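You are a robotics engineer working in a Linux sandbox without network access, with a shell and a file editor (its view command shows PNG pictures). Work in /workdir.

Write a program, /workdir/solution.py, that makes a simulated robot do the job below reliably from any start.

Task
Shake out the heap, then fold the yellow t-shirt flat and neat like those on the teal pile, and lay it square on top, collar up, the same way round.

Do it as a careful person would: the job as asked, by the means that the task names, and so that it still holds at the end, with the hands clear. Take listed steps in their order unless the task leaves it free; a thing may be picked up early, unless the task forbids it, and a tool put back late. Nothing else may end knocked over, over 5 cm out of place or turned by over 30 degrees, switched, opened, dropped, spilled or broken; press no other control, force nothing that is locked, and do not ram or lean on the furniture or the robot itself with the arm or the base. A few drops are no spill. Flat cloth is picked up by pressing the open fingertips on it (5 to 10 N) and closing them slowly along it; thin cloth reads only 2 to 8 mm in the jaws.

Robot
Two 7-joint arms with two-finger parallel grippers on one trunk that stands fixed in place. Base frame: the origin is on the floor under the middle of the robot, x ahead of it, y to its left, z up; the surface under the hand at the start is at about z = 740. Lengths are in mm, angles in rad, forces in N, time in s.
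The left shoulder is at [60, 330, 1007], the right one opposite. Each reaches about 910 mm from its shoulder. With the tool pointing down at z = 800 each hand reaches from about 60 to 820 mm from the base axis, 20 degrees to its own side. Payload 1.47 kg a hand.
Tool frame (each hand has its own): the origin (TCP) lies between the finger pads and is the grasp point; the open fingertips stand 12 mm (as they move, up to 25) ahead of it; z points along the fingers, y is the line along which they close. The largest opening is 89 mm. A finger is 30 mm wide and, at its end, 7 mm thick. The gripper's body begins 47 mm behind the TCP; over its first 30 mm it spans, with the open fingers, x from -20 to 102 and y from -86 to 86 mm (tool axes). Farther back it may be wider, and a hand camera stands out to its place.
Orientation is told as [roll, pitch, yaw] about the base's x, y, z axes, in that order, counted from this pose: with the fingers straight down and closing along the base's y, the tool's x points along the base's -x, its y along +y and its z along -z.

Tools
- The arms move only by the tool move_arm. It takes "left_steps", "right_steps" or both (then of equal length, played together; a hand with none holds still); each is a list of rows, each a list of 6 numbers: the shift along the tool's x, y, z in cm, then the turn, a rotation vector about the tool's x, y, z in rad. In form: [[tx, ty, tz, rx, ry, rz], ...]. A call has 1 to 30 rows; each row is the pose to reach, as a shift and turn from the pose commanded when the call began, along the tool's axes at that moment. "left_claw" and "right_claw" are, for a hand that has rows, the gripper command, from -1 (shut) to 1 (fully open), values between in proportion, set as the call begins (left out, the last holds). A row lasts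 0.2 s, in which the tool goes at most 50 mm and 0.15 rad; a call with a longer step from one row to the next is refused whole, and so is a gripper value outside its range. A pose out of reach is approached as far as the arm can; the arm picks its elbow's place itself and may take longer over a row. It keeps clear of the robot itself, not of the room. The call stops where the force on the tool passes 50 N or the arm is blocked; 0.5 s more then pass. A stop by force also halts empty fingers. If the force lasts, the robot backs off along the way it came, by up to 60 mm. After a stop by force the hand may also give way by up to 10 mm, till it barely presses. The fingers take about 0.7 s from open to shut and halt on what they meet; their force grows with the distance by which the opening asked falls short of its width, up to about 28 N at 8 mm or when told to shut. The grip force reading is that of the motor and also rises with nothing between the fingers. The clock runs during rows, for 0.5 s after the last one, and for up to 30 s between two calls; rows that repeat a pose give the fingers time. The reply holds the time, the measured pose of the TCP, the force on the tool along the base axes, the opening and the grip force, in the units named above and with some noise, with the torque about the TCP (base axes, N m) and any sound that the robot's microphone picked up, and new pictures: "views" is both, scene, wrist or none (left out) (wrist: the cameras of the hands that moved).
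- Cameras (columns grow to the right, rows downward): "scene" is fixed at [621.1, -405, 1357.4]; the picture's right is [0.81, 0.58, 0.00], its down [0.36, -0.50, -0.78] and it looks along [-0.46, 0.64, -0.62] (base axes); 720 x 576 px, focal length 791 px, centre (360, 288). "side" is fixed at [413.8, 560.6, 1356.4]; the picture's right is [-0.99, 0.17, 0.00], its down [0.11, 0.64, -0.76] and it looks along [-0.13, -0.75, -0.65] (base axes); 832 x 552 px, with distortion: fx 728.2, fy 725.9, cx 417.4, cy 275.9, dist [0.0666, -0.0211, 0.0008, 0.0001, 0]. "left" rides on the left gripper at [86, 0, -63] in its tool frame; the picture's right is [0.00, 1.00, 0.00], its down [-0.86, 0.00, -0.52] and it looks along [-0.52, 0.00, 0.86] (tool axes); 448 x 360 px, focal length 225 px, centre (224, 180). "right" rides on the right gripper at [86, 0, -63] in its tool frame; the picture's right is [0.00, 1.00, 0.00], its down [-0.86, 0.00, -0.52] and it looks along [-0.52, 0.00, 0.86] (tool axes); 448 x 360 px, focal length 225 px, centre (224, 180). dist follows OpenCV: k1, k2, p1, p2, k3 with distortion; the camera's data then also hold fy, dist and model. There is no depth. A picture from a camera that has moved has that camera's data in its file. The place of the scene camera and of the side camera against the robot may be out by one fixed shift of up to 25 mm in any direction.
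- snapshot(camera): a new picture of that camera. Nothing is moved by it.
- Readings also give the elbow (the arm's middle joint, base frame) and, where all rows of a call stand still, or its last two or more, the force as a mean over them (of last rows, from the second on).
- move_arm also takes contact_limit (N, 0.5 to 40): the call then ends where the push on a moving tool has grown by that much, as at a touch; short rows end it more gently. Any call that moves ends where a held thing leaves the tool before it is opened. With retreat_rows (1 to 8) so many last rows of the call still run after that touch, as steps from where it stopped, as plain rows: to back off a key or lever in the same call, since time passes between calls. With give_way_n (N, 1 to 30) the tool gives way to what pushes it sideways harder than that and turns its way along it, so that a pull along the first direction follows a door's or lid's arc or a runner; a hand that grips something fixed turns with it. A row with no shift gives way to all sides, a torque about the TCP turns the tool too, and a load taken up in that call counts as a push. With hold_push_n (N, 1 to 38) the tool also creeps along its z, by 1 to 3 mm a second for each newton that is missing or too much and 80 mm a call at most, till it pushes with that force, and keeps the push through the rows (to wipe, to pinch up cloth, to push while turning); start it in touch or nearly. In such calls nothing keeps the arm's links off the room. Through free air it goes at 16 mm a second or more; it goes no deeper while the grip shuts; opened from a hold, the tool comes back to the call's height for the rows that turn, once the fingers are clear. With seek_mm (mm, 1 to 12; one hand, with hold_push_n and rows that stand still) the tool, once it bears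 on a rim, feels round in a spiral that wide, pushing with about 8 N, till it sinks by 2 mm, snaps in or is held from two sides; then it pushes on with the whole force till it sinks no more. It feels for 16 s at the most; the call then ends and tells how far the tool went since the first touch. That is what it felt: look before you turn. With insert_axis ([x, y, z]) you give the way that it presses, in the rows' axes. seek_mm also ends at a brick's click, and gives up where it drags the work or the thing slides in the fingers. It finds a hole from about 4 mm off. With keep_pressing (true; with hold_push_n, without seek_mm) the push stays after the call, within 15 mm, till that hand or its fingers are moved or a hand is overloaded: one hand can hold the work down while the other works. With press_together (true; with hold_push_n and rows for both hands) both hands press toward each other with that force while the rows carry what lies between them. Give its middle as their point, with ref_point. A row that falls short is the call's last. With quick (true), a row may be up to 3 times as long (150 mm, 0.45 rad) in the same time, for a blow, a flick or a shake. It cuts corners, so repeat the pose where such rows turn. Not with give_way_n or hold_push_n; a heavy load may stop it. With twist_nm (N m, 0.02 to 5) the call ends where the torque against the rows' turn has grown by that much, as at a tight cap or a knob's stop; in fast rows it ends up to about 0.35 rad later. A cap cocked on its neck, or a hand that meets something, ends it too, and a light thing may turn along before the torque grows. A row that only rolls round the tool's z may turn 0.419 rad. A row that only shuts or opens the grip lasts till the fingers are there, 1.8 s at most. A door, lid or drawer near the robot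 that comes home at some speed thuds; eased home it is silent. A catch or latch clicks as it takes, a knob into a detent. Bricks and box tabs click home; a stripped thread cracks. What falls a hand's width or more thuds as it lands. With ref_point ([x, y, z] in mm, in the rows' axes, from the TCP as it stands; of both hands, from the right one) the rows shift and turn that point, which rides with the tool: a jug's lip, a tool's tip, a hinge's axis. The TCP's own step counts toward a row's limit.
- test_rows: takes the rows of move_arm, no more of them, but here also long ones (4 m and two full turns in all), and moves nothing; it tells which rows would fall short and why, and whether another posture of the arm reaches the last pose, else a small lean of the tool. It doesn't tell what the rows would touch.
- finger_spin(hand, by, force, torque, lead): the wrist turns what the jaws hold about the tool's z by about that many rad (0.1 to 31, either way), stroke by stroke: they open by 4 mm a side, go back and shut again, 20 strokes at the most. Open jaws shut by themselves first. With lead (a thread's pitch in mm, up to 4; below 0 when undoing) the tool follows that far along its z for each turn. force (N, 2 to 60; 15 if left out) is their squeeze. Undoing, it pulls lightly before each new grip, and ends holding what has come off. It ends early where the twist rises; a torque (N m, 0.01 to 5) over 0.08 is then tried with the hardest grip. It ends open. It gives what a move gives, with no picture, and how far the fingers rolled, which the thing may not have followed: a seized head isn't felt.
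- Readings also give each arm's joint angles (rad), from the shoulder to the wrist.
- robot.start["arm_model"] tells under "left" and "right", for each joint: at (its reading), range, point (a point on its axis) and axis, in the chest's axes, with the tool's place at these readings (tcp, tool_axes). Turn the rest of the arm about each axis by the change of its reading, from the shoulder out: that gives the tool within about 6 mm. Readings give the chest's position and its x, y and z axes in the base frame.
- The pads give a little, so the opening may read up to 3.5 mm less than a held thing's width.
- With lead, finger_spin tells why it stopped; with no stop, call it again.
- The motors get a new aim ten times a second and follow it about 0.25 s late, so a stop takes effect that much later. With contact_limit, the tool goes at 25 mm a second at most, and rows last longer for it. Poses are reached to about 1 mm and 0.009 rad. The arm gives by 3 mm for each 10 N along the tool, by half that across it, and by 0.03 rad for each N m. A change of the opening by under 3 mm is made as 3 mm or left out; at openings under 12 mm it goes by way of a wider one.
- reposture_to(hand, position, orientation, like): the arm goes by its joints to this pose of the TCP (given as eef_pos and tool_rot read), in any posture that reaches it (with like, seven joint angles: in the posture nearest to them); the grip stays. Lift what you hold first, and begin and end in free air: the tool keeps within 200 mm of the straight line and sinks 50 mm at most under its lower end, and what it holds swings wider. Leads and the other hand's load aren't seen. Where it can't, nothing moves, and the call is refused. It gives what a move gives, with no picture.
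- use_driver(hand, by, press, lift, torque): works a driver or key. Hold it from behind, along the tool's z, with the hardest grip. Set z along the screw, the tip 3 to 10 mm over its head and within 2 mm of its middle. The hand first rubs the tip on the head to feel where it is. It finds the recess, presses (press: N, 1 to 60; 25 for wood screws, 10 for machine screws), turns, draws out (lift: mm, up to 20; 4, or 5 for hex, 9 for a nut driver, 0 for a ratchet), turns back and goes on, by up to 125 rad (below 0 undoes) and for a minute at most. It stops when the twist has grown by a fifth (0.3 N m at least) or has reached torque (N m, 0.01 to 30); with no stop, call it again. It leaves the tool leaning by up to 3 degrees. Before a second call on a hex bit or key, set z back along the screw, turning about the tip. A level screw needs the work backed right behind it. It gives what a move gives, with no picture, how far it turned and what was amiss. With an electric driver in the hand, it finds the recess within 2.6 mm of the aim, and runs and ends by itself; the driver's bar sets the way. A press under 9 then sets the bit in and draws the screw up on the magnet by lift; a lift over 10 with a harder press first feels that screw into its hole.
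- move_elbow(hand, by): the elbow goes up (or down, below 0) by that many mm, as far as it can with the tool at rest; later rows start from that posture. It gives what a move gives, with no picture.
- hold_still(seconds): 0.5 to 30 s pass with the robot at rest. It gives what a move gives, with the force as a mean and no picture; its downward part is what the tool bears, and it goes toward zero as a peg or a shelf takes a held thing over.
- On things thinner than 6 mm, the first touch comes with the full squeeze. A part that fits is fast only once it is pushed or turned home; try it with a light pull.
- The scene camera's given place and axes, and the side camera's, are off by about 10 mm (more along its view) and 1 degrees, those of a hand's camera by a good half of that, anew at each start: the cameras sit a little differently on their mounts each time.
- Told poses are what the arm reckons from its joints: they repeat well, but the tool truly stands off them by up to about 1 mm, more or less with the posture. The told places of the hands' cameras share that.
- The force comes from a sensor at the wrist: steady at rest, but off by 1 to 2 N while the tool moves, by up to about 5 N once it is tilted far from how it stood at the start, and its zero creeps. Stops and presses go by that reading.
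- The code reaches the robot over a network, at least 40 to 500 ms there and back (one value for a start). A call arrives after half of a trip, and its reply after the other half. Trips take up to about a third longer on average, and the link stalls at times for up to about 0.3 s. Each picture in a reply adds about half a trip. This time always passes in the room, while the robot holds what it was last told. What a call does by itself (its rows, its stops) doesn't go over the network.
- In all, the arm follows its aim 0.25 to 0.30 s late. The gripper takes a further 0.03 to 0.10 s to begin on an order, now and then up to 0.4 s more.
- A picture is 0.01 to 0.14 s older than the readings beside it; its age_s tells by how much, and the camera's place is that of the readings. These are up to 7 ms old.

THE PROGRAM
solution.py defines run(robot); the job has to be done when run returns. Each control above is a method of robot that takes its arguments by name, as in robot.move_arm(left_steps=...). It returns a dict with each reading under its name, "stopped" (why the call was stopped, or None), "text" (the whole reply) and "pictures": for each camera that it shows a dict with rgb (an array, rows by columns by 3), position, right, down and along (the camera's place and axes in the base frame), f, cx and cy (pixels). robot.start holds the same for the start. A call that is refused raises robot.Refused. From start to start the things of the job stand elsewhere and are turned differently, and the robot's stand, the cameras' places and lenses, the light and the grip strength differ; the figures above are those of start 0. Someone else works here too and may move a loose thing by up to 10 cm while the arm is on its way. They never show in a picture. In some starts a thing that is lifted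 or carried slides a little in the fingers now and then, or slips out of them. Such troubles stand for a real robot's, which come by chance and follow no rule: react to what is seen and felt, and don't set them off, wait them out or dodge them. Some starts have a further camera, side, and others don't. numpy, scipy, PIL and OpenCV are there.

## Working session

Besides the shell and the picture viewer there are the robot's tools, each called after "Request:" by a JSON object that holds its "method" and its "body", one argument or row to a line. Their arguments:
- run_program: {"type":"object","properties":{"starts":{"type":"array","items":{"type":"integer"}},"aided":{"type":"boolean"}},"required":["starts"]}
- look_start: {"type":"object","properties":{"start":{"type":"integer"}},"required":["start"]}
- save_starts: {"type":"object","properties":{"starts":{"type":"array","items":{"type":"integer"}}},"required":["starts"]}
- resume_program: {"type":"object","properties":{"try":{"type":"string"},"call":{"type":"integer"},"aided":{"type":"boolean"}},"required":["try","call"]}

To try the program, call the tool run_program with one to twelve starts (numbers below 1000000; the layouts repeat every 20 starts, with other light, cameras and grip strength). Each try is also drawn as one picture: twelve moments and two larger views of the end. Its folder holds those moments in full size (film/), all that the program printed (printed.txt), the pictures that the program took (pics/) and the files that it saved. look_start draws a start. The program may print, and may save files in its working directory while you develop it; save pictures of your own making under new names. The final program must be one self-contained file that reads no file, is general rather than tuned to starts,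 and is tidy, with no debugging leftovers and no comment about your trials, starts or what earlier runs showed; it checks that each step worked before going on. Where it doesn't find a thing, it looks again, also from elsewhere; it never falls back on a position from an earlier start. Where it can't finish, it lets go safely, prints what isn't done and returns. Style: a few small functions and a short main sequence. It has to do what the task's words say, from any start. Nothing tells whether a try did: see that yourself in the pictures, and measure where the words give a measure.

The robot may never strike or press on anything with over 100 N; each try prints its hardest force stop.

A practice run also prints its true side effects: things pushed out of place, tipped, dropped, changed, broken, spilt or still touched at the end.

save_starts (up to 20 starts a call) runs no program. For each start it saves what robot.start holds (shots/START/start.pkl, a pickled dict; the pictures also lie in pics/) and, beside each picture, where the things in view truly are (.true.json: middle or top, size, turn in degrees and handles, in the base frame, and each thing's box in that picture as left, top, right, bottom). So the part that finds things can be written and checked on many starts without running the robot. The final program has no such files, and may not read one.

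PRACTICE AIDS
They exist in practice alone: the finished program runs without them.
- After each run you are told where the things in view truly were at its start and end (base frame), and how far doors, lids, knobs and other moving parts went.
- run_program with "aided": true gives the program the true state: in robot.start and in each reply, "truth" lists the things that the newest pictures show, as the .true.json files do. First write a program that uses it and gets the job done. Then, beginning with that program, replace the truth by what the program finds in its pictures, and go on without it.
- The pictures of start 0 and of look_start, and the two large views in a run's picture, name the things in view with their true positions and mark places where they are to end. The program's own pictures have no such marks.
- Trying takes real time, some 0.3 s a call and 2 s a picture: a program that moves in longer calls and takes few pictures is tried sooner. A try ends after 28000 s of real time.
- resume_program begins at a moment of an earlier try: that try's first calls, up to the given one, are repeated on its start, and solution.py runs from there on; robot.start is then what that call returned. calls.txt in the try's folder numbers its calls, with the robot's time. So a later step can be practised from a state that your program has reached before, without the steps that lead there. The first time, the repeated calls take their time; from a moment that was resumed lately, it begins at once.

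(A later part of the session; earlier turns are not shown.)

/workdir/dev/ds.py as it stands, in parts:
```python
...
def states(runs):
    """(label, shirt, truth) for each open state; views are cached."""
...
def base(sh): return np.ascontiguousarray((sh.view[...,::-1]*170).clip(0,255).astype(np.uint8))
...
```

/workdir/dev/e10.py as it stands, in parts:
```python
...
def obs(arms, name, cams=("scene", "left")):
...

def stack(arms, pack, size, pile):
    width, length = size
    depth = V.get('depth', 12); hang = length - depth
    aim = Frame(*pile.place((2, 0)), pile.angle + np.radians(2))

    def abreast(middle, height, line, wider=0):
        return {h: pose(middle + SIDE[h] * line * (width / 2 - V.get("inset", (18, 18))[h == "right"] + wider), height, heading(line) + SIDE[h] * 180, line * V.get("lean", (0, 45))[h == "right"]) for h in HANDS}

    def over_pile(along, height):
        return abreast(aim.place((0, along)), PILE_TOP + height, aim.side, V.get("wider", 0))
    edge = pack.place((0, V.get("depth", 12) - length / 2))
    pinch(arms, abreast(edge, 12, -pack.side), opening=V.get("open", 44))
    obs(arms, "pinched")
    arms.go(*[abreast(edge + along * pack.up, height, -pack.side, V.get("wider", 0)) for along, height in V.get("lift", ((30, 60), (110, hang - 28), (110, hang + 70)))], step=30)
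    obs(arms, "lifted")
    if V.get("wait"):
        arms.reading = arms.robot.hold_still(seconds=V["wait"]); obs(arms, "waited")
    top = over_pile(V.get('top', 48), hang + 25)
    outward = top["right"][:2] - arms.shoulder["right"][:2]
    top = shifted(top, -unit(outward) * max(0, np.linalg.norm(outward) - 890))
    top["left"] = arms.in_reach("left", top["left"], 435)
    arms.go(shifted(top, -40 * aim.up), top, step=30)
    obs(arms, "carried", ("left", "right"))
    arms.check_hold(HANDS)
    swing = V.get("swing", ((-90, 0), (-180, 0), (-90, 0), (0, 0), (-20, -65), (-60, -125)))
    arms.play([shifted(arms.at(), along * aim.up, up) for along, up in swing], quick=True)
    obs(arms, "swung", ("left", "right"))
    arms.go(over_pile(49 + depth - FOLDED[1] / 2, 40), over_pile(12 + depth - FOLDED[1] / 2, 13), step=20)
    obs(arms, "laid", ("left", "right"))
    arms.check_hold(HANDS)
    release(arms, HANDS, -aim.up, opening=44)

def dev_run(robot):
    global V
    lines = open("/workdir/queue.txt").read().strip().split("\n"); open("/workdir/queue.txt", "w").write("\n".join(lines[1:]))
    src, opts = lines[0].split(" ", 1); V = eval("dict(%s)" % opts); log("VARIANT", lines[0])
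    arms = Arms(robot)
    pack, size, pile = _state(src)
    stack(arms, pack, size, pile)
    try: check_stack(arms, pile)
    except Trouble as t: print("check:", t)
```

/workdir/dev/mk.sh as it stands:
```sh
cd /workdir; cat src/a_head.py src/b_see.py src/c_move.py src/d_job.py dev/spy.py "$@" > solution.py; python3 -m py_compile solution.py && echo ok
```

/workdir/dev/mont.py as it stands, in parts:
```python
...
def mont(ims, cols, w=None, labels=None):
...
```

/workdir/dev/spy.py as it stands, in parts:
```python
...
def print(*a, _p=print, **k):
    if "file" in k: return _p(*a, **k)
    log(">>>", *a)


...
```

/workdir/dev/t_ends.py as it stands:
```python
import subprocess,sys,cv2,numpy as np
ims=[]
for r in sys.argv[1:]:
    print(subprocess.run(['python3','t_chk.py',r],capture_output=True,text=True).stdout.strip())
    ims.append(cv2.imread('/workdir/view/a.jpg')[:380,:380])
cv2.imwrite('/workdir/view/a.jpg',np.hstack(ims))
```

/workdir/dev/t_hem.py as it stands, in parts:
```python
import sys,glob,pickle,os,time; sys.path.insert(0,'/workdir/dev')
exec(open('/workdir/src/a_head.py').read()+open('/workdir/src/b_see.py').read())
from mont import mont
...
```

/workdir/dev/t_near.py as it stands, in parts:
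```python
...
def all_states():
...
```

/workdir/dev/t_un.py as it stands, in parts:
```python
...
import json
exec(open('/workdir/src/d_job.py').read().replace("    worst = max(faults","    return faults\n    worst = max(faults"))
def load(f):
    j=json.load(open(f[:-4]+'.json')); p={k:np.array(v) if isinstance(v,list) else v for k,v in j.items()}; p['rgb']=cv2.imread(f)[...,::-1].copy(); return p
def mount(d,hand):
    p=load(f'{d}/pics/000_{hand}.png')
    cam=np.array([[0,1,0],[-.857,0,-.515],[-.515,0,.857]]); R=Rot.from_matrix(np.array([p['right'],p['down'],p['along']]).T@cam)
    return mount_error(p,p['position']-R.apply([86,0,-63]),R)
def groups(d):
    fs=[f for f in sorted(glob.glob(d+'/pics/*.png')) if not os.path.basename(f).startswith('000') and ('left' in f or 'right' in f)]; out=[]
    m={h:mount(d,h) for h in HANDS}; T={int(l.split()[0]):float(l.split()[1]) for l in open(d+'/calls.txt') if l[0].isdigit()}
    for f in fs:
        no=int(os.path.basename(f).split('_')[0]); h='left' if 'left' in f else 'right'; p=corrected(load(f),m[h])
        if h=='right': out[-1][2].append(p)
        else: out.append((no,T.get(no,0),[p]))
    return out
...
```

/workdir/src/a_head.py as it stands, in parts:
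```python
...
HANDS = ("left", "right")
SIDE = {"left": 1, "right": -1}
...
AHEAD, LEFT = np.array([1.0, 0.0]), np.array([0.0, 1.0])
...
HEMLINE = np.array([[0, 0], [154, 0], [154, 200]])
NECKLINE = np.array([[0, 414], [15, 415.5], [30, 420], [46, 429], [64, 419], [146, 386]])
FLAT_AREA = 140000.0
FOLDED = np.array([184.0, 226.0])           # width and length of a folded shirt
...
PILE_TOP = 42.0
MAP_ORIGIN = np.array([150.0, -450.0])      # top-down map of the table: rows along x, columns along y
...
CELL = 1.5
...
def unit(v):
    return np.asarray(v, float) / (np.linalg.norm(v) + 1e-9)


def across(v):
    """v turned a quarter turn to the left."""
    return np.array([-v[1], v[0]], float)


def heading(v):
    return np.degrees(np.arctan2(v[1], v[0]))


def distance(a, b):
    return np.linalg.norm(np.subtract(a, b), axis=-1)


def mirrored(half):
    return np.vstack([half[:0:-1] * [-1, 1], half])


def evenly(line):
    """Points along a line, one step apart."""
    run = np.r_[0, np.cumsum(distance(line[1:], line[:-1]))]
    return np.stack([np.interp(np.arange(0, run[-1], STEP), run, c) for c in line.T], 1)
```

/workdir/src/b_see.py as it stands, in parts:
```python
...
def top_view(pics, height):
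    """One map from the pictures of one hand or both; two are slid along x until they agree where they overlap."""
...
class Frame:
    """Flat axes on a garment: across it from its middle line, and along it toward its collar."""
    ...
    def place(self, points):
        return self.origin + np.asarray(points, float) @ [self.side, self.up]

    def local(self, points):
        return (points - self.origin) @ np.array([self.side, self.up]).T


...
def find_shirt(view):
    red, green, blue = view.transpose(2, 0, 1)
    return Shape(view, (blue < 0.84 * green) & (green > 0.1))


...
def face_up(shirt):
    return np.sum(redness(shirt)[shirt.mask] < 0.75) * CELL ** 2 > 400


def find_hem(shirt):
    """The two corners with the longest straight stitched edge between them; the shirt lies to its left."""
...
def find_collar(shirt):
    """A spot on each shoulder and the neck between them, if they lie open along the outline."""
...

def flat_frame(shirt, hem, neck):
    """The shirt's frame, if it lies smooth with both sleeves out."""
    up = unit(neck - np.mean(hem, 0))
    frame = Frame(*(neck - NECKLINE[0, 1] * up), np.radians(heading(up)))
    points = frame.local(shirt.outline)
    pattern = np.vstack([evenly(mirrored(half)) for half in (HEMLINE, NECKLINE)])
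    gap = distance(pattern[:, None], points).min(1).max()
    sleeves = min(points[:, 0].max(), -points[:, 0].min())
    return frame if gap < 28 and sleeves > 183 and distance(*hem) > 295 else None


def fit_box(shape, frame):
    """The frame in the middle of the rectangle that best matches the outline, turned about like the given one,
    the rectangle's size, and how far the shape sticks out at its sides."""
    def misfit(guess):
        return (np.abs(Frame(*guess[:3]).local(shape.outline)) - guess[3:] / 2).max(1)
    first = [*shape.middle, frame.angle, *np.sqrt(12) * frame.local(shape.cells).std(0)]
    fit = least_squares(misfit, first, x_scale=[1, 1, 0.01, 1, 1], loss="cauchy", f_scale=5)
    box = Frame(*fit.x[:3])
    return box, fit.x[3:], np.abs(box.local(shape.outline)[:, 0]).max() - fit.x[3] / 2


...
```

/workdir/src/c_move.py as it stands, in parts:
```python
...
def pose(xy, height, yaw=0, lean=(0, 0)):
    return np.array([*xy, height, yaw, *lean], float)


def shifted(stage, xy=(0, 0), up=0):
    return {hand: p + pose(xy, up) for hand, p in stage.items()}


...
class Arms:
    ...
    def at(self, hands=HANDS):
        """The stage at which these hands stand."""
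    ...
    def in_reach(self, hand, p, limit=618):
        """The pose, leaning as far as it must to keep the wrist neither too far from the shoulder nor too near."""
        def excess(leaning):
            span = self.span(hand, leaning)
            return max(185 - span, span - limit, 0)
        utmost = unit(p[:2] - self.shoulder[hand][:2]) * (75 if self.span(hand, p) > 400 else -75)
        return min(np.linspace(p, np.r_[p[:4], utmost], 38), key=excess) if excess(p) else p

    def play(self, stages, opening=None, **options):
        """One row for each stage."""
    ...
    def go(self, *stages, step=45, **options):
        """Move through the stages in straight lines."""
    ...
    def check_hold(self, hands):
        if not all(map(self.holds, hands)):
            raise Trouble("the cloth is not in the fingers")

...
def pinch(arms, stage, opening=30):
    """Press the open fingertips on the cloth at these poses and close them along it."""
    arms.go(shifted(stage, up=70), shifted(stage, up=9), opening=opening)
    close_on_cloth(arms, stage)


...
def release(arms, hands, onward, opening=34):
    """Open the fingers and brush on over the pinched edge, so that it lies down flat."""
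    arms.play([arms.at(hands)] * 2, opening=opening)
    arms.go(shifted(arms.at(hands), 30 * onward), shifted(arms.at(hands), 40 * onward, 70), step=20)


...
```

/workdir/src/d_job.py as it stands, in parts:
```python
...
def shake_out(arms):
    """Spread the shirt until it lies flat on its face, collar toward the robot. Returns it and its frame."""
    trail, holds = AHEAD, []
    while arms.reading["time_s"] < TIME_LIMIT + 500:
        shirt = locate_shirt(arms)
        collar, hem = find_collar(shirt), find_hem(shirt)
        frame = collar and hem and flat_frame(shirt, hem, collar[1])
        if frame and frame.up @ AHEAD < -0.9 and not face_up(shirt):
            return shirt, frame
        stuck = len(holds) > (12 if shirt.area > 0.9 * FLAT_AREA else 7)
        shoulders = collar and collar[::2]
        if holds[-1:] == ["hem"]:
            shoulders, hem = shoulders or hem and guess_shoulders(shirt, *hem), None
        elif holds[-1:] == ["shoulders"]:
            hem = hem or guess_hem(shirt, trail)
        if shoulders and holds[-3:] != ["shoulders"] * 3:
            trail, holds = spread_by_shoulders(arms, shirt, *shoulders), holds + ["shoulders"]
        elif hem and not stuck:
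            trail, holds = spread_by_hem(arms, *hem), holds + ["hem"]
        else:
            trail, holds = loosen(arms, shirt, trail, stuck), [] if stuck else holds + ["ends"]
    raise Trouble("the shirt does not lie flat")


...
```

```bash
cd /workdir/dev; cat > t_fit.py <<'E'
from t_un import *
import time
pattern=np.vstack([evenly(mirrored(h)) for h in (HEMLINE,NECKLINE)])
def fitted(sh,hem,loss,stretch):
    def gaps(g): return distance(Frame(*g[:3]).place((pattern*[1,g[3] if stretch else 1])[::4])[:,None],sh.outline).min(1)
    g=least_squares(gaps,[*np.mean(hem,0),np.radians(heading(across(hem[1]-hem[0]))),1],x_scale=[1,1,.01,.01],loss=loss,f_scale=4).x
    return Frame(*g[:3]).place(NECKLINE[0]*(g[3] if stretch else 1))
E1={};
for run in ('016','017','018','025'):
  for l,sh,t in states(run):
    if sh.area<0.88*FLAT_AREA or face_up(sh) or not t: continue
    hem=find_hem(sh)
    if not hem or across(unit(hem[1]-hem[0]))@AHEAD>-0.9: continue
    collar=find_collar(sh); had=bool(collar and flat_frame(sh,hem,collar[1])); t0=time.time()
    N={k:fitted(sh,hem,*k) for k in (('linear',0),('soft_l1',0),('soft_l1',1))}; dt=time.time()-t0
    now=bool(flat_frame(sh,hem,N['soft_l1',0]))
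    if not (had or now): continue
    if had: N['collar']=collar[1]
    for k,n in N.items(): E1.setdefault((had,k),[]).append(n-t['neck'][:2])
    if had!=now: print(l,had,now,[np.round(n-t['neck'][:2]).tolist() for n in N.values()],round(dt,2))
for k,v in E1.items(): v=np.array(v); print(k,len(v),v.mean(0).round(1),v.std(0).round(1),np.abs(v).max(0).round(1))
E
python3 t_fit.py
```

```text
16:41 073 False True [[7.0, 5.0], [6.0, 5.0], [5.0, 5.0]] 0.95
16:42 073 False True [[5.0, 6.0], [4.0, 5.0], [2.0, 3.0]] 0.7
18:81 181 False True [[-1.0, 2.0], [-3.0, 3.0], [-2.0, 1.0]] 0.8
18:81 209 False True [[5.0, 5.0], [5.0, 5.0], [2.0, 6.0]] 0.76
18:81 237 False True [[3.0, 8.0], [2.0, 8.0], [2.0, 8.0]] 0.98
18:90 074 False True [[-4.0, 4.0], [-5.0, 3.0], [-4.0, 3.0]] 0.74
18:90 116 False True [[0.0, 3.0], [-0.0, 2.0], [1.0, 3.0]] 0.91
18:92 074 False True [[-2.0, 7.0], [-3.0, 6.0], [-1.0, 6.0]] 0.94
18:92 102 False True [[7.0, 2.0], [7.0, -1.0], [3.0, -2.0]] 0.79
25:204 132 False True [[2.0, 14.0], [3.0, 16.0], [-1.0, 14.0]] 0.9
(False, ('linear', 0)) 10 [2.  5.6] [3.6 3.3] [ 6.7 14. ]
(False, ('soft_l1', 0)) 10 [1.7 5.2] [4.  4.2] [ 7.4 15.7]
(False, ('soft_l1', 1)) 10 [0.6 4.6] [2.4 4.3] [ 4.6 14.4]
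(True, ('linear', 0)) 49 [3.2 3. ] [4.3 3.7] [10.1 11. ]
(True, ('soft_l1', 0)) 49 [3.4 3. ] [4.4 3.9] [10.3 12.5]
(True, ('soft_l1', 1)) 49 [0.8 2.9] [3.4 3.8] [ 7.2 13.5]
(True, 'collar') 49 [0.6 0.1] [1.9 3. ] [4.5 7.5]
```

```bash
cd /workdir; python3 - <<'E'
s=open('src/b_see.py').read()
a=s[s.index("def flat_frame("):s.index("def fit_box(")]
b='''def flat_frame(shirt, hem, collar):
    """The shirt's frame, if it lies smooth with both sleeves out."""
    pattern = np.vstack([evenly(mirrored(half)) for half in (HEMLINE, NECKLINE)])[::4]

    def gaps(guess):
        return distance(Frame(*guess).place(pattern)[:, None], shirt.outline).min(1)
    fit = least_squares(gaps, [*np.mean(hem, 0), np.radians(heading(across(hem[1] - hem[0])))], x_scale=[1, 1, 0.01])
    neck = Frame(*fit.x).place(NECKLINE[0])
    if collar and distance(collar[1], neck) < 20:
        neck = collar[1]
    up = unit(neck - np.mean(hem, 0))
    best = [*(neck - NECKLINE[0, 1] * up), np.radians(heading(up))]
    sides = Frame(*best).local(shirt.outline)[:, 0]
    return Frame(*best) if gaps(best).max() < 28 and min(sides.max(), -sides.min()) > 183 and distance(*hem) > 295 else None


'''
open('src/b_see.py','w').write(s.replace(a,b))
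s=open('src/d_job.py').read()
a="frame = collar and hem and flat_frame(shirt, hem, collar[1])"
assert a in s
open('src/d_job.py','w').write(s.replace(a,"frame = hem and flat_frame(shirt, hem, collar)"))
E
cd dev; cat > t_near2.py <<'E'
from t_near import *
ims=[];labs=[];n=0
for l,sh in all_states():
    hem=find_hem(sh); collar=find_collar(sh); F=hem and flat_frame(sh,hem,collar)
    if not F or F.up@AHEAD>-0.9 or face_up(sh): continue
    n+=1
    if collar and distance(collar[1],F.place(NECKLINE[0]))<0.1: continue
    im=base(sh)
    for p in F.place(np.vstack([evenly(mirrored(h)) for h in (HEMLINE,NECKLINE)])[::6]): cv2.circle(im,px(p),1,(255,0,0),-1)
    cv2.line(im,px(F.place((0,0))),px(F.place((0,430))),(0,0,255),1)
    ims.append(im[30:380,140:500]); labs.append(l)
print(n,len(ims)); cv2.imwrite('/workdir/view/a.jpg',mont(ims,7,270,labs))
E
python3 t_near2.py; sed -n 116,138p ../runs/026_start308/calls.txt | tr '\n' ';'; ls ../runs/026_start308/pics | grep "^1[0-3].*png" | tr '\n' ' '
```

```text
82 19
116 283.0 s move_arm;117 284.5 s move_arm;118 286.8 s move_arm;119 292.0 s move_arm;120 294.8 s move_arm;121 298.8 s move_arm;122 300.3 s move_arm;123 302.2 s move_arm;124 304.2 s move_arm;125 304.3 s snapshot;126 304.5 s snapshot;127 307.9 s move_arm;128 310.0 s move_arm;129 316.1 s move_arm;130 319.2 s move_arm;131 322.8 s move_arm;132 325.0 s move_arm;133 327.3 s move_arm;134 331.1 s move_arm;135 332.7 s move_arm;136 334.6 s move_arm;137 336.9 s move_arm;138 338.3 s reposture_to;102_left.png 103_right.png 115_left.png 116_right.png 120_left.png 122_left.png 136_left.png 
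```

View /workdir/view/a.jpg

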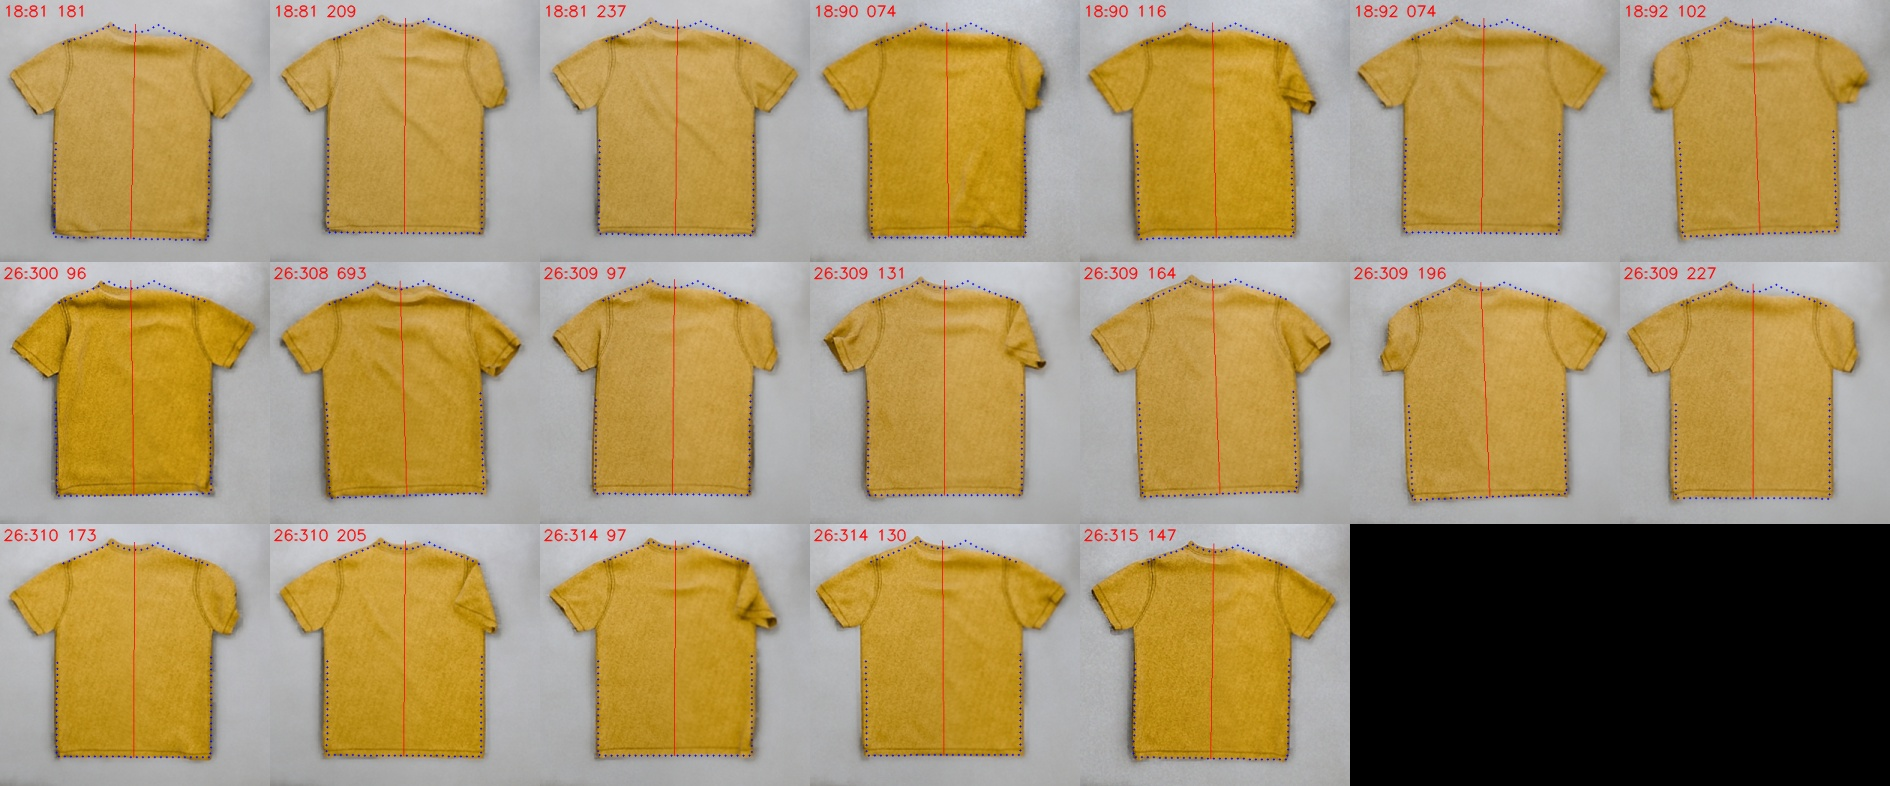

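```bash
cd /workdir; grep -n "" runs/026_start308/calls.txt | sed -n 1,175p | cut -d: -f2 | grep snapshot | tr '\n' ';'; echo; ls runs/026_start308/pics | grep png | head -30 | tr '\n' ' '; echo;  sed -n 124,160p runs/026_start308/calls.txt | tr '\n' ';'; tail -2 runs/026_start308/calls.txt; wc -l runs/026_start308/calls.txt
```

```text
4 8.0 s snapshot;5 8.2 s snapshot;16 36.9 s snapshot;17 37.1 s snapshot;31 71.3 s snapshot;32 71.7 s snapshot;45 110.9 s snapshot;46 111.1 s snapshot;59 151.5 s snapshot;60 151.8 s snapshot;68 170.6 s snapshot;69 170.8 s snapshot;78 195.3 s snapshot;79 195.5 s snapshot;89 224.3 s snapshot;90 224.5 s snapshot;93 229.2 s snapshot;95 231.2 s snapshot;107 267.2 s snapshot;113 276.1 s snapshot;114 276.4 s snapshot;125 304.3 s snapshot;126 304.5 s snapshot;139 338.4 s snapshot;140 338.7 s snapshot;153 380.4 s snapshot;154 380.6 s snapshot;168 425.8 s snapshot;169 426.1 s snapshot;
000_left.png 000_right.png 000_scene.png 000_side.png 005_left.png 006_right.png 022_left.png 023_right.png 041_left.png 042_right.png 060_left.png 061_right.png 079_left.png 080_right.png 090_left.png 091_right.png 102_left.png 103_right.png 115_left.png 116_right.png 120_left.png 122_left.png 136_left.png 143_left.png 144_right.png 157_left.png 158_right.png 173_left.png 174_right.png 189_left.png 
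124 304.2 s move_arm;125 304.3 s snapshot;126 304.5 s snapshot;127 307.9 s move_arm;128 310.0 s move_arm;129 316.1 s move_arm;130 319.2 s move_arm;131 322.8 s move_arm;132 325.0 s move_arm;133 327.3 s move_arm;134 331.1 s move_arm;135 332.7 s move_arm;136 334.6 s move_arm;137 336.9 s move_arm;138 338.3 s reposture_to;139 338.4 s snapshot;140 338.7 s snapshot;141 344.2 s move_arm;142 346.4 s move_arm;143 352.5 s move_arm;144 355.6 s move_arm;145 358.9 s move_arm;146 361.1 s move_arm;147 363.8 s move_arm;148 367.5 s move_arm;149 369.9 s move_arm;150 371.9 s move_arm;151 378.0 s move_arm;152 380.2 s reposture_to;153 380.4 s snapshot;154 380.6 s snapshot;155 386.4 s move_arm;156 387.9 s move_arm;157 394.0 s move_arm;158 399.3 s move_arm;159 401.5 s move_arm;160 403.8 s move_arm;682 1700.4 s move_arm
683 1702.1 s move_arm
683 runs/026_start308/calls.txt
```

```bash
cd /workdir/dev; python3 - <<'E'
from t_un import *
d='/workdir/runs/026_start308'; G={no:p for no,t,p in groups(d)}
os.makedirs('/workdir/runs/x308',exist_ok=True)
pickle.dump(dict(pics=G[115],plane=12,truth=None),open('/workdir/runs/x308/k090_half.pkl','wb'))
pickle.dump(dict(pics=G[122],plane=34,truth=None),open('/workdir/runs/x308/k095_pile.pkl','wb'))
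print(pickle.load(open('/workdir/shots/mount_209.pkl','rb'))[1],pickle.load(open('/workdir/shots/mount_200.pkl','rb'))[1])
pickle.dump(({h:mount(d,h) for h in HANDS},pickle.load(open('/workdir/shots/mount_209.pkl','rb'))[1]),open('/workdir/shots/mount_308.pkl','wb'))
s=open('e10.py').read()
a=s[s.index('def stack('):s.index('def dev_run')]
b='''def stack(arms, pack, size, pile):
    width, length = size
    depth = V.get("depth", 14); hang = length - depth
    grips = dict(zip(HANDS, zip(V.get("inset", (31, 18)), (0, 45))))
    aim = Frame(*pile.place((2, 0)), pile.angle + np.radians(2))

    def abreast(middle, height, line):
        return {h: pose(middle + SIDE[h] * line * (width / 2 - inset), height, heading(line) + SIDE[h] * 180, lean * line)
                for h, (inset, lean) in grips.items()}

    def over_pile(along, height):
        return abreast(aim.place((0, along)), PILE_TOP + height, aim.side)
    edge = pack.place((0, length / 2 - hang))
    pinch(arms, abreast(edge, 12, -pack.side), opening=V.get("open", 44))
    obs(arms, "pinched", ("left",))
    arms.go(*[abreast(edge + along * pack.up, height, -pack.side) for along, height in ((30, 60), (110, hang - 28), (110, hang + 70))], step=30)
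    top = over_pile(48, hang + 25)
    outward = top["right"][:2] - arms.shoulder["right"][:2]
    short = unit(outward) * max(0, np.linalg.norm(outward) - 890)
    top = shifted(top, -short)
    top["left"] = arms.in_reach("left", top["left"], 435)
    arms.go(shifted(top, -40 * aim.up), top, step=30)
    obs(arms, "carried", ("left",))
    arms.check_hold(HANDS)
    aside = V.get("drift", 0) * (short @ aim.side) * aim.side
    swing = ((-90, 0, 0), (-180, 0, 0), (-90, 0, 0), (0, 0, 0), (-20, -65, 0.6), (-60, -125, 1))
    arms.play([shifted(arms.at(), along * aim.up + part * aside, up) for along, up, part in swing], quick=True)
    end = V.get("end", 26)
    arms.go(over_pile(end + 37 - FOLDED[1] / 2, 40), over_pile(end - FOLDED[1] / 2, V.get("height", 13)), step=20)
    obs(arms, "laid", ("left",))
    arms.check_hold(HANDS)
    release(arms, HANDS, -aim.up, opening=V.get("letgo", 44))

'''
open('e11.py','w').write(s.replace(a,b))
E
cd ..; cat > queue.txt <<'E'
x308:95 obs=1,drift=1
E
sh dev/mk.sh dev/e11.py; rm -f STOP
```

```text
{'left': array([  60. ,  330.1, 1007. ]), 'right': array([  60. , -329.9, 1007. ])} {'left': array([  60.,  330., 1007.]), 'right': array([  60., -330., 1007.])}
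ok
```

Request:
{"method": "resume_program", "body": {
  "try": "026_start308",
  "call": 95,
  "aided": true
}}

```text
start 308: the program ran to its end; ended at 269 s after 15 calls; force stops 0; side effects: none; picture: runs/027_start308/film.png
truly, at the start (base frame, mm): yellow t-shirt middle [417.0, 41.0, 772.0], its own corners (two of the hem, then the upper outer ends) [[496.0, 45.0, 741.0], [424.0, 36.0, 741.0], [368.0, 139.0, 741.0], [472.0, -36.0, 741.0]], the middle of its top edge [333.0, 63.0, 745.0], 20% lying open; folded teal t-shirt middle [437.0, 516.0, 771.0], turned -70.0 degrees; folded teal t-shirt middle [445.0, 526.0, 750.0], turned -73.0 degrees
truly, at the end (base frame, mm): yellow t-shirt middle [420.0, 514.0, 795.0], its own corners (two of the hem, then the upper outer ends) [[459.0, 539.0, 787.0], [475.0, 452.0, 787.0], [468.0, 568.0, 791.0], [466.0, 533.0, 789.0]], the middle of its top edge [541.0, 568.0, 780.0], 30% lying open
```

```bash
cd /workdir; cut -c1-200 runs/027*/log.txt; cd dev; python3 t_ends.py 027; python3 - <<'E'
import cv2,glob,numpy as np
a=cv2.imread('/workdir/view/a.jpg'); ims=[cv2.resize(cv2.imread(f),(473,380)) for f in sorted(glob.glob('/workdir/runs/027*/p*.jpg'))]
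cv2.imwrite('/workdir/view/a.jpg',np.hstack(ims+[a]))
E
```

```text
VARIANT x308:95 obs=1,drift=1
    find_shirt (0.28, [377.0, 12.0])
    fit_box (([377.0, 13.0], np.float64(184.0)), [181.0, 216.0], 6.3)
    fit_box (([435.0, 518.0], np.float64(19.7)), [172.0, 202.0], 2.3)
#1 stack/pinch t=238.1 wall=16 l:[469  78 788] w44.6 F[ 0 -1  0] r:[476 -72 777] w43.6 F[0 1 0]
#2 stack/pinch t=239.7 wall=36 l:[469  78 774] w44.6 F[ 0 -1  2] r:[476 -67 770] w43.9 F[-1 -2  9]
#3 stack/pinch t=241.6 wall=61 l:[469  78 775] w6.9 F[-1  0  7] r:[476 -66 771] w8.9 F[-2  0 11]
   OBS pinched own [[-10, -137, 10], [-84, -129, 10], [55, -116, -4], [10, -114, 6]] neck [[9, -195, -9]] quad [[90, -199, -2], [-80, -189, 0], [-75, 3, 1], [93, 0, -3]]
#5 stack t=244.9 wall=124 l:[ 357   71 1046] w6.3 F[ 0 -1  0] r:[ 366  -77 1037] w8.9 F[0 1 0]
#6 stack t=249.7 wall=254 l:[ 443  567 1045] w6.3 F[ 0 -1  0] r:[ 489  425 1032] w8.2 F[0 2 0]
   OBS carried own [[5, -9, -156], [-73, -22, -139], [47, 11, -137], [10, -6, -138]] neck [[3, 11, -214]] quad [[81, -33, -146], [-79, -50, -127], [-65, 22, -29], [86, 17, -83]]
#8 stack t=252.8 wall=324 l:[381 561 920] w6.3 F[ 0 -1  0] r:[428 420 906] w7.9 F[0 2 0]
#9 stack t=255.0 wall=391 l:[336 545 823] w6.3 F[3 0 4] r:[390 405 813] w7.9 F[0 1 2]
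   OBS laid own [[14, 116, -10], [-76, 97, -8], [36, 138, -6], [7, 121, -8]] neck [[8, 201, -24]] quad [[80, -21, -5], [-63, -25, -6], [-88, 192, -9], [93, 204, -20]]
#11 stack/release t=258.0 wall=426 l:[336 545 823] w44.6 F[ 0 -1  0] r:[388 404 813] w43.9 F[0 1 0]
#12 stack/release t=260.2 wall=443 l:[298 530 891] w44.6 F[ 0 -1  0] r:[352 390 883] w43.9 F[0 1 1]
#13 check_stack/look_at_pile/look t=266.9 wall=449 l:[ 439  621 1042] w88.8 F[ 0 -1  0] r:[ 362 -430 1047] w88.4 F[0 0 0]
#14 look_at_pile/look/elbow_up t=269.2 wall=453 l:[ 439  621 1042] w88.8 F[ 0 -1  0] r:[ 362 -430 1047] w88.4 F[0 0 0]
#15 keep end own [[459, 539, 787], [475, 452, 787], [468, 568, 791], [466, 533, 789]] neck [541.0, 568.0, 780.0] open 0.3 top 823.0
    find_shirt (0.3, [435.0, 521.0])
    fit_box (([433.0, 520.0], np.float64(20.4)), [176.0, 238.0], 5.4)
>>> check: the folded shirt is not smooth
308 015 lo [ -88. -126.] hi [ 97. 121.] box [176. 238.] | edge 0.52 teal 0.00 size 0.98* out 0.36 ang 0.10 col 0.45 smooth 1.22* | true [[82, -121], [-77, -116], [-86, 105], [98, 105]] neck [ 11. 113.] top 41
```

View /workdir/view/a.jpg

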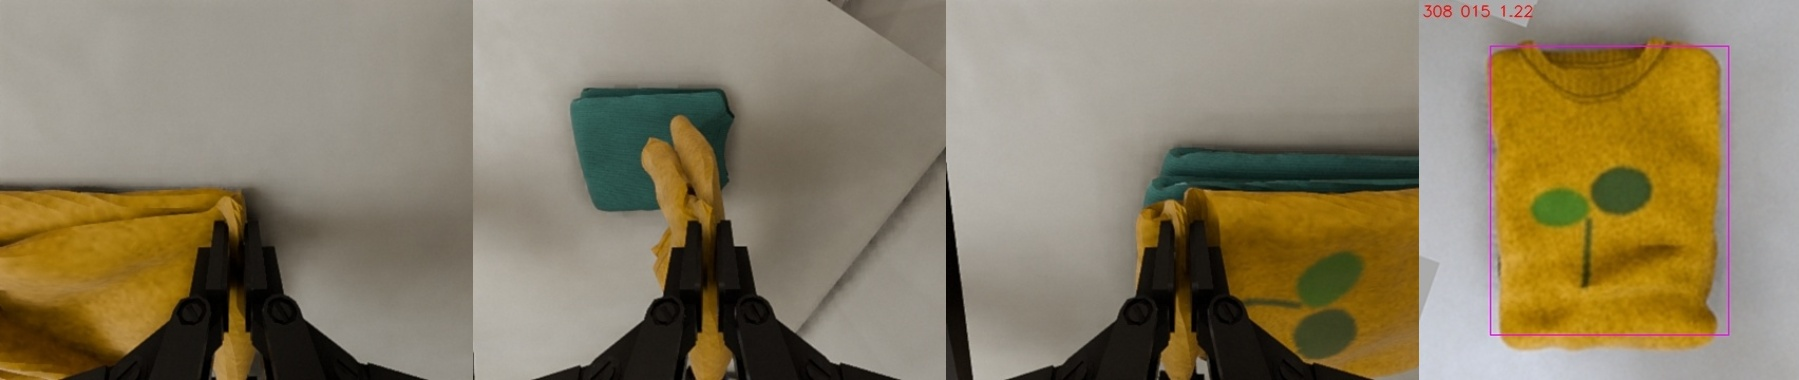

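```bash
cd /workdir/dev; cat > t_half.py <<'E'
from t_un import *
ims=[];labs=[]
for d in sorted(glob.glob(f'/workdir/runs/{sys.argv[1]}_*')):
    G=groups(d); n=d.split('start')[1]
    for i,(no,t,pics) in enumerate(G[:-3]):
        if len(pics)==2 and len(G[i+1][2])==1 and len(G[i+2][2])==1:
            sh=find_shirt(top_view(pics,12)); box,size,out=fit_box(sh,Frame(0,0,np.pi))
            g=np.indices((270,270)).transpose(1,2,0)[...,::-1]*[-1,-1]+135
            uv=((box.place(g)-MAP_ORIGIN)/CELL).astype(np.float32)
            ims.append(cv2.remap(base(sh),uv[...,1],uv[...,0],cv2.INTER_CUBIC)); labs.append('%s %d %s'%(n,no,size.round()))
cv2.imwrite('/workdir/view/a.jpg',mont(ims,5,380,labs))
E
python3 t_half.py 026
```

```text
(no output)
```

View /workdir/view/a.jpg

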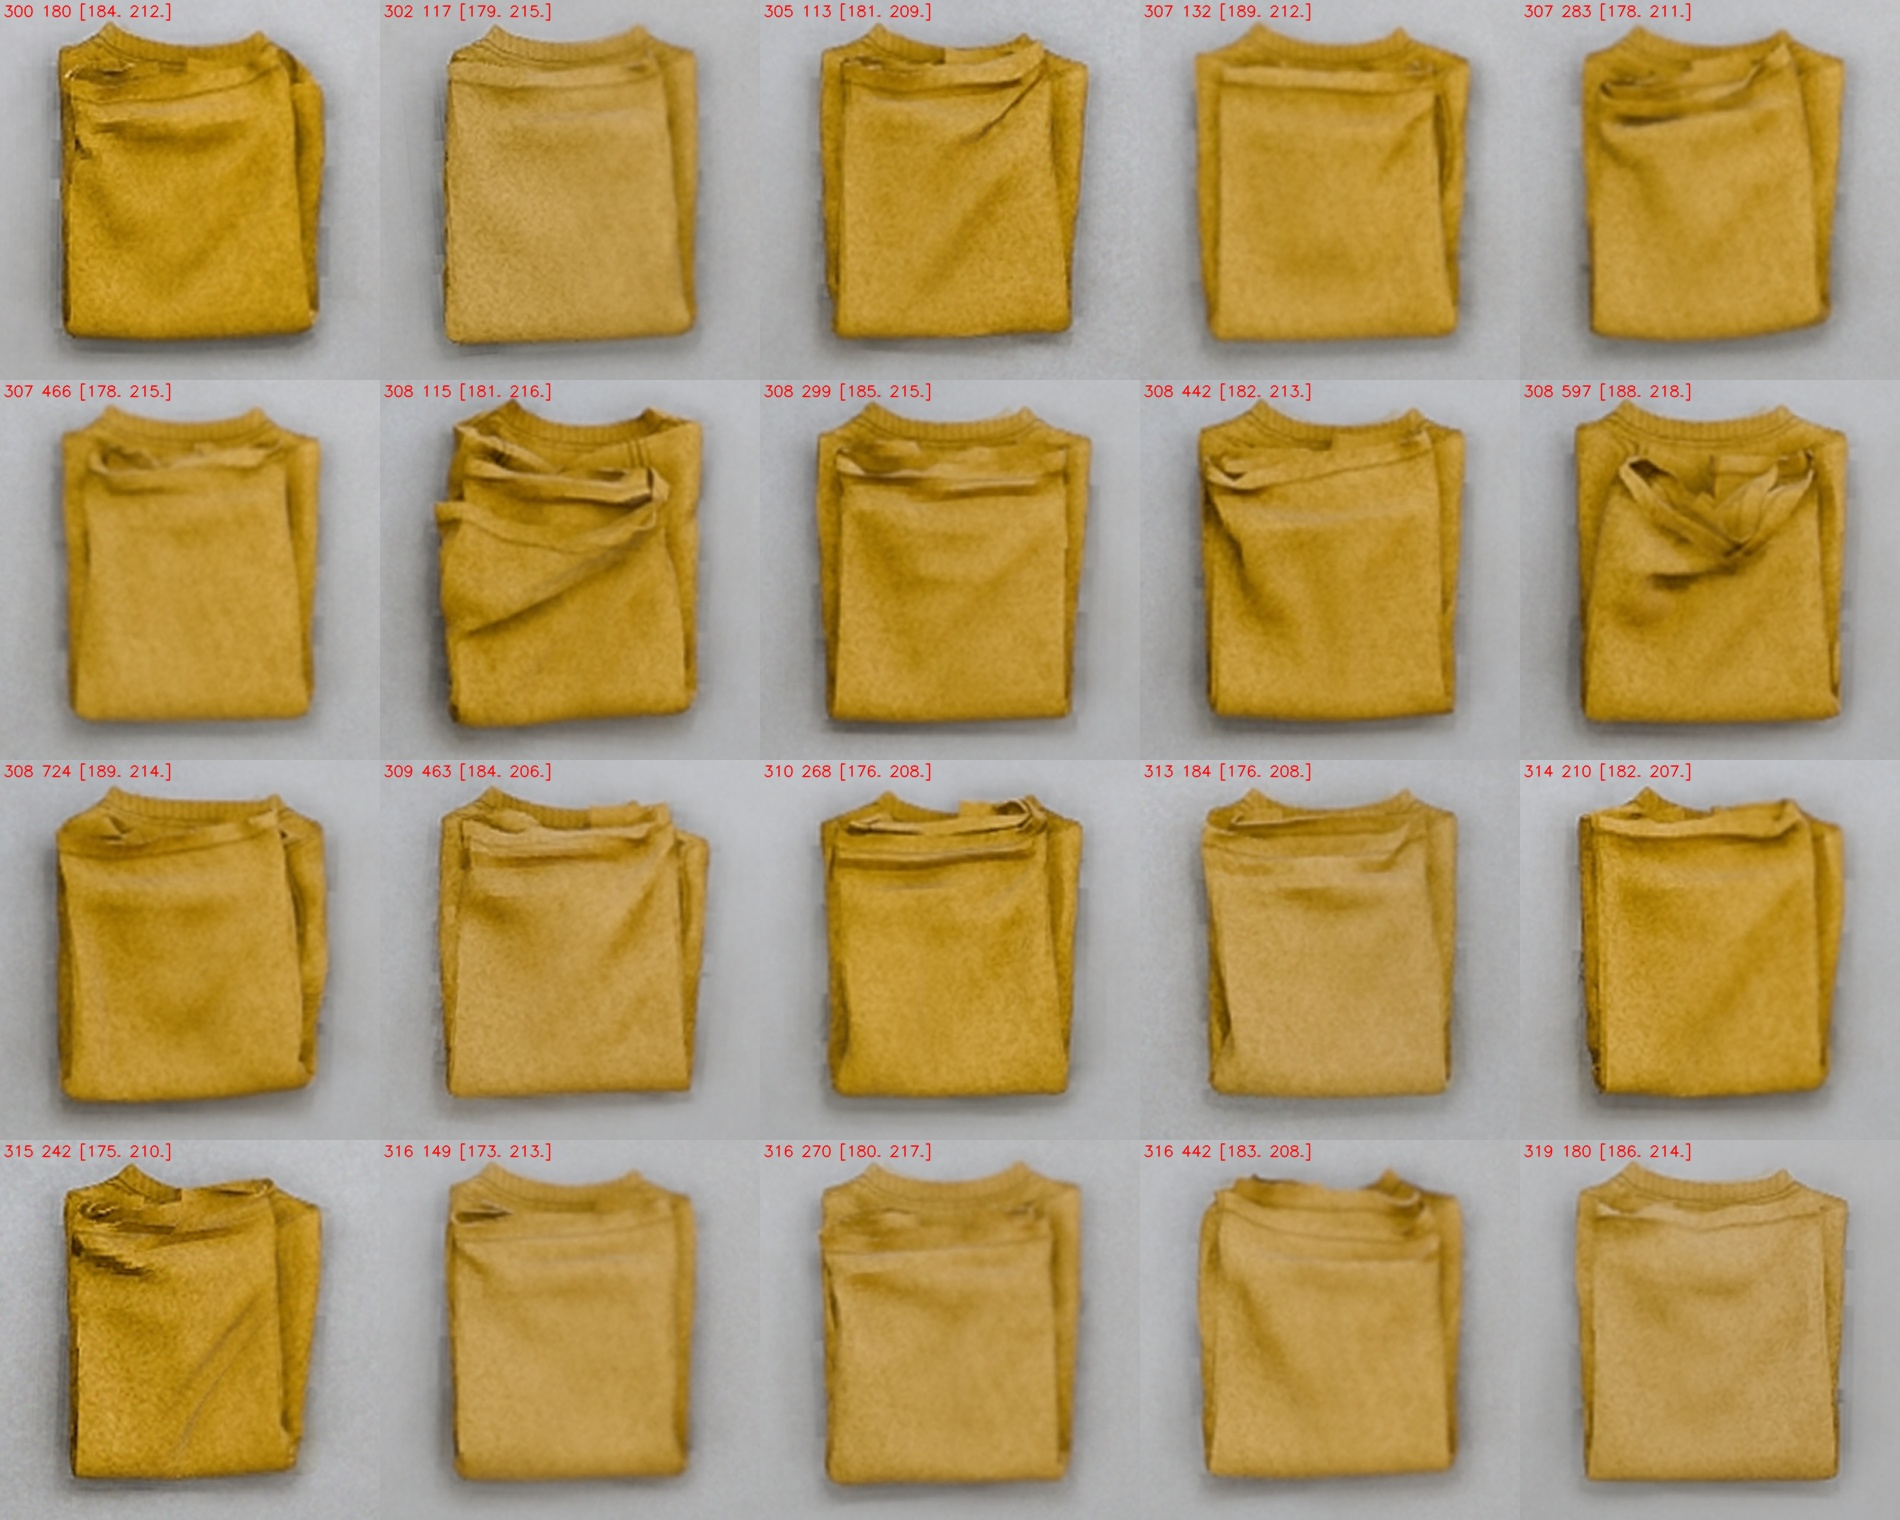

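```bash
cd /workdir; cat > queue.txt <<'E'
x308:95 drift=0.75,depth=9,open=40,end=19
x308:95 drift=0.75,height=21,letgo=28
E
```

```text
(no output)
```

Request:
{"method": "resume_program", "body": {
  "try": "026_start308",
  "call": 95,
  "aided": true
}}

```text
start 308: the program ran to its end; ended at 268 s after 12 calls; force stops 0; side effects: none; picture: runs/028_start308/film.png
truly, at the start (base frame, mm): yellow t-shirt middle [417.0, 41.0, 772.0], its own corners (two of the hem, then the upper outer ends) [[496.0, 45.0, 741.0], [424.0, 36.0, 741.0], [368.0, 139.0, 741.0], [472.0, -36.0, 741.0]], the middle of its top edge [333.0, 63.0, 745.0], 20% lying open; folded teal t-shirt middle [437.0, 516.0, 771.0], turned -70.0 degrees; folded teal t-shirt middle [445.0, 526.0, 750.0], turned -73.0 degrees
truly, at the end (base frame, mm): yellow t-shirt middle [426.0, 518.0, 794.0], its own corners (two of the hem, then the upper outer ends) [[463.0, 586.0, 787.0], [459.0, 445.0, 783.0], [473.0, 572.0, 792.0], [512.0, 516.0, 783.0]], the middle of its top edge [545.0, 560.0, 774.0], 31% lying open
```

Request:
{"method": "resume_program", "body": {
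  "try": "026_start308",
  "call": 95,
  "aided": true
}}

```text
start 308: the program ran to its end; ended at 266 s after 12 calls; force stops 0; side effects: none; picture: runs/029_start308/film.png
truly, at the start (base frame, mm): yellow t-shirt middle [417.0, 41.0, 772.0], its own corners (two of the hem, then the upper outer ends) [[496.0, 45.0, 741.0], [424.0, 36.0, 741.0], [368.0, 139.0, 741.0], [472.0, -36.0, 741.0]], the middle of its top edge [333.0, 63.0, 745.0], 20% lying open; folded teal t-shirt middle [437.0, 516.0, 771.0], turned -70.0 degrees; folded teal t-shirt middle [445.0, 526.0, 750.0], turned -73.0 degrees
truly, at the end (base frame, mm): yellow t-shirt middle [423.0, 512.0, 794.0], its own corners (two of the hem, then the upper outer ends) [[467.0, 536.0, 788.0], [478.0, 445.0, 786.0], [465.0, 566.0, 793.0], [470.0, 530.0, 791.0]], the middle of its top edge [544.0, 565.0, 777.0], 30% lying open; folded teal t-shirt middle [445.0, 526.0, 750.0], turned -73.0 degrees
```

```bash
cd /workdir; grep -h "VARIANT\|^#3\|^#7\|>>>" runs/02[89]*/log.txt | cut -c1-160; cd dev; python3 t_ends.py 027 028 029
```

```text
VARIANT x308:95 drift=0.75,depth=9,open=40,end=19
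#3 stack/pinch t=242.2 wall=69 l:[474  77 776] w5.6 F[ 0 -1  6] r:[482 -65 770] w6.3 F[-2  0 10]
#7 stack t=254.8 wall=324 l:[330 543 822] w4.0 F[2 0 3] r:[386 403 815] w5.9 F[1 1 3]
>>> check: the folded shirt differs in size
VARIANT x308:95 drift=0.75,height=21,letgo=28
#3 stack/pinch t=242.4 wall=52 l:[469  77 775] w6.9 F[-1  0  6] r:[476 -66 770] w8.9 F[-2  0 11]
#7 stack t=254.4 wall=243 l:[334 544 827] w6.3 F[ 1 -1  1] r:[389 405 818] w7.9 F[0 2 2]
>>> check: the folded shirt differs in size
308 015 lo [ -88. -126.] hi [ 97. 121.] box [176. 238.] | edge 0.52 teal 0.00 size 0.98* out 0.36 ang 0.10 col 0.45 smooth 1.22* | true [[82, -121], [-77, -116], [-86, 105], [98, 105]] neck [ 11. 113.] top 41
308 012 lo [ -88. -128.] hi [ 98. 123.] box [176. 240.] | edge 0.59 teal 0.00 size 1.15* out 0.37 ang 0.09 col 0.10 smooth 0.52 | true [[82, -121], [-77, -116], [-85, 113], [94, 118]] neck [  3. 114.] top 40
308 012 lo [ -90. -128.] hi [ 93. 122.] box [175. 241.] | edge 0.61 teal 0.00 size 1.10* out 0.26 ang 0.06 col 0.40 smooth 0.96* | true [[76, -121], [-77, -116], [-88, 106], [89, 113]] neck [  8. 115.] top 40
```

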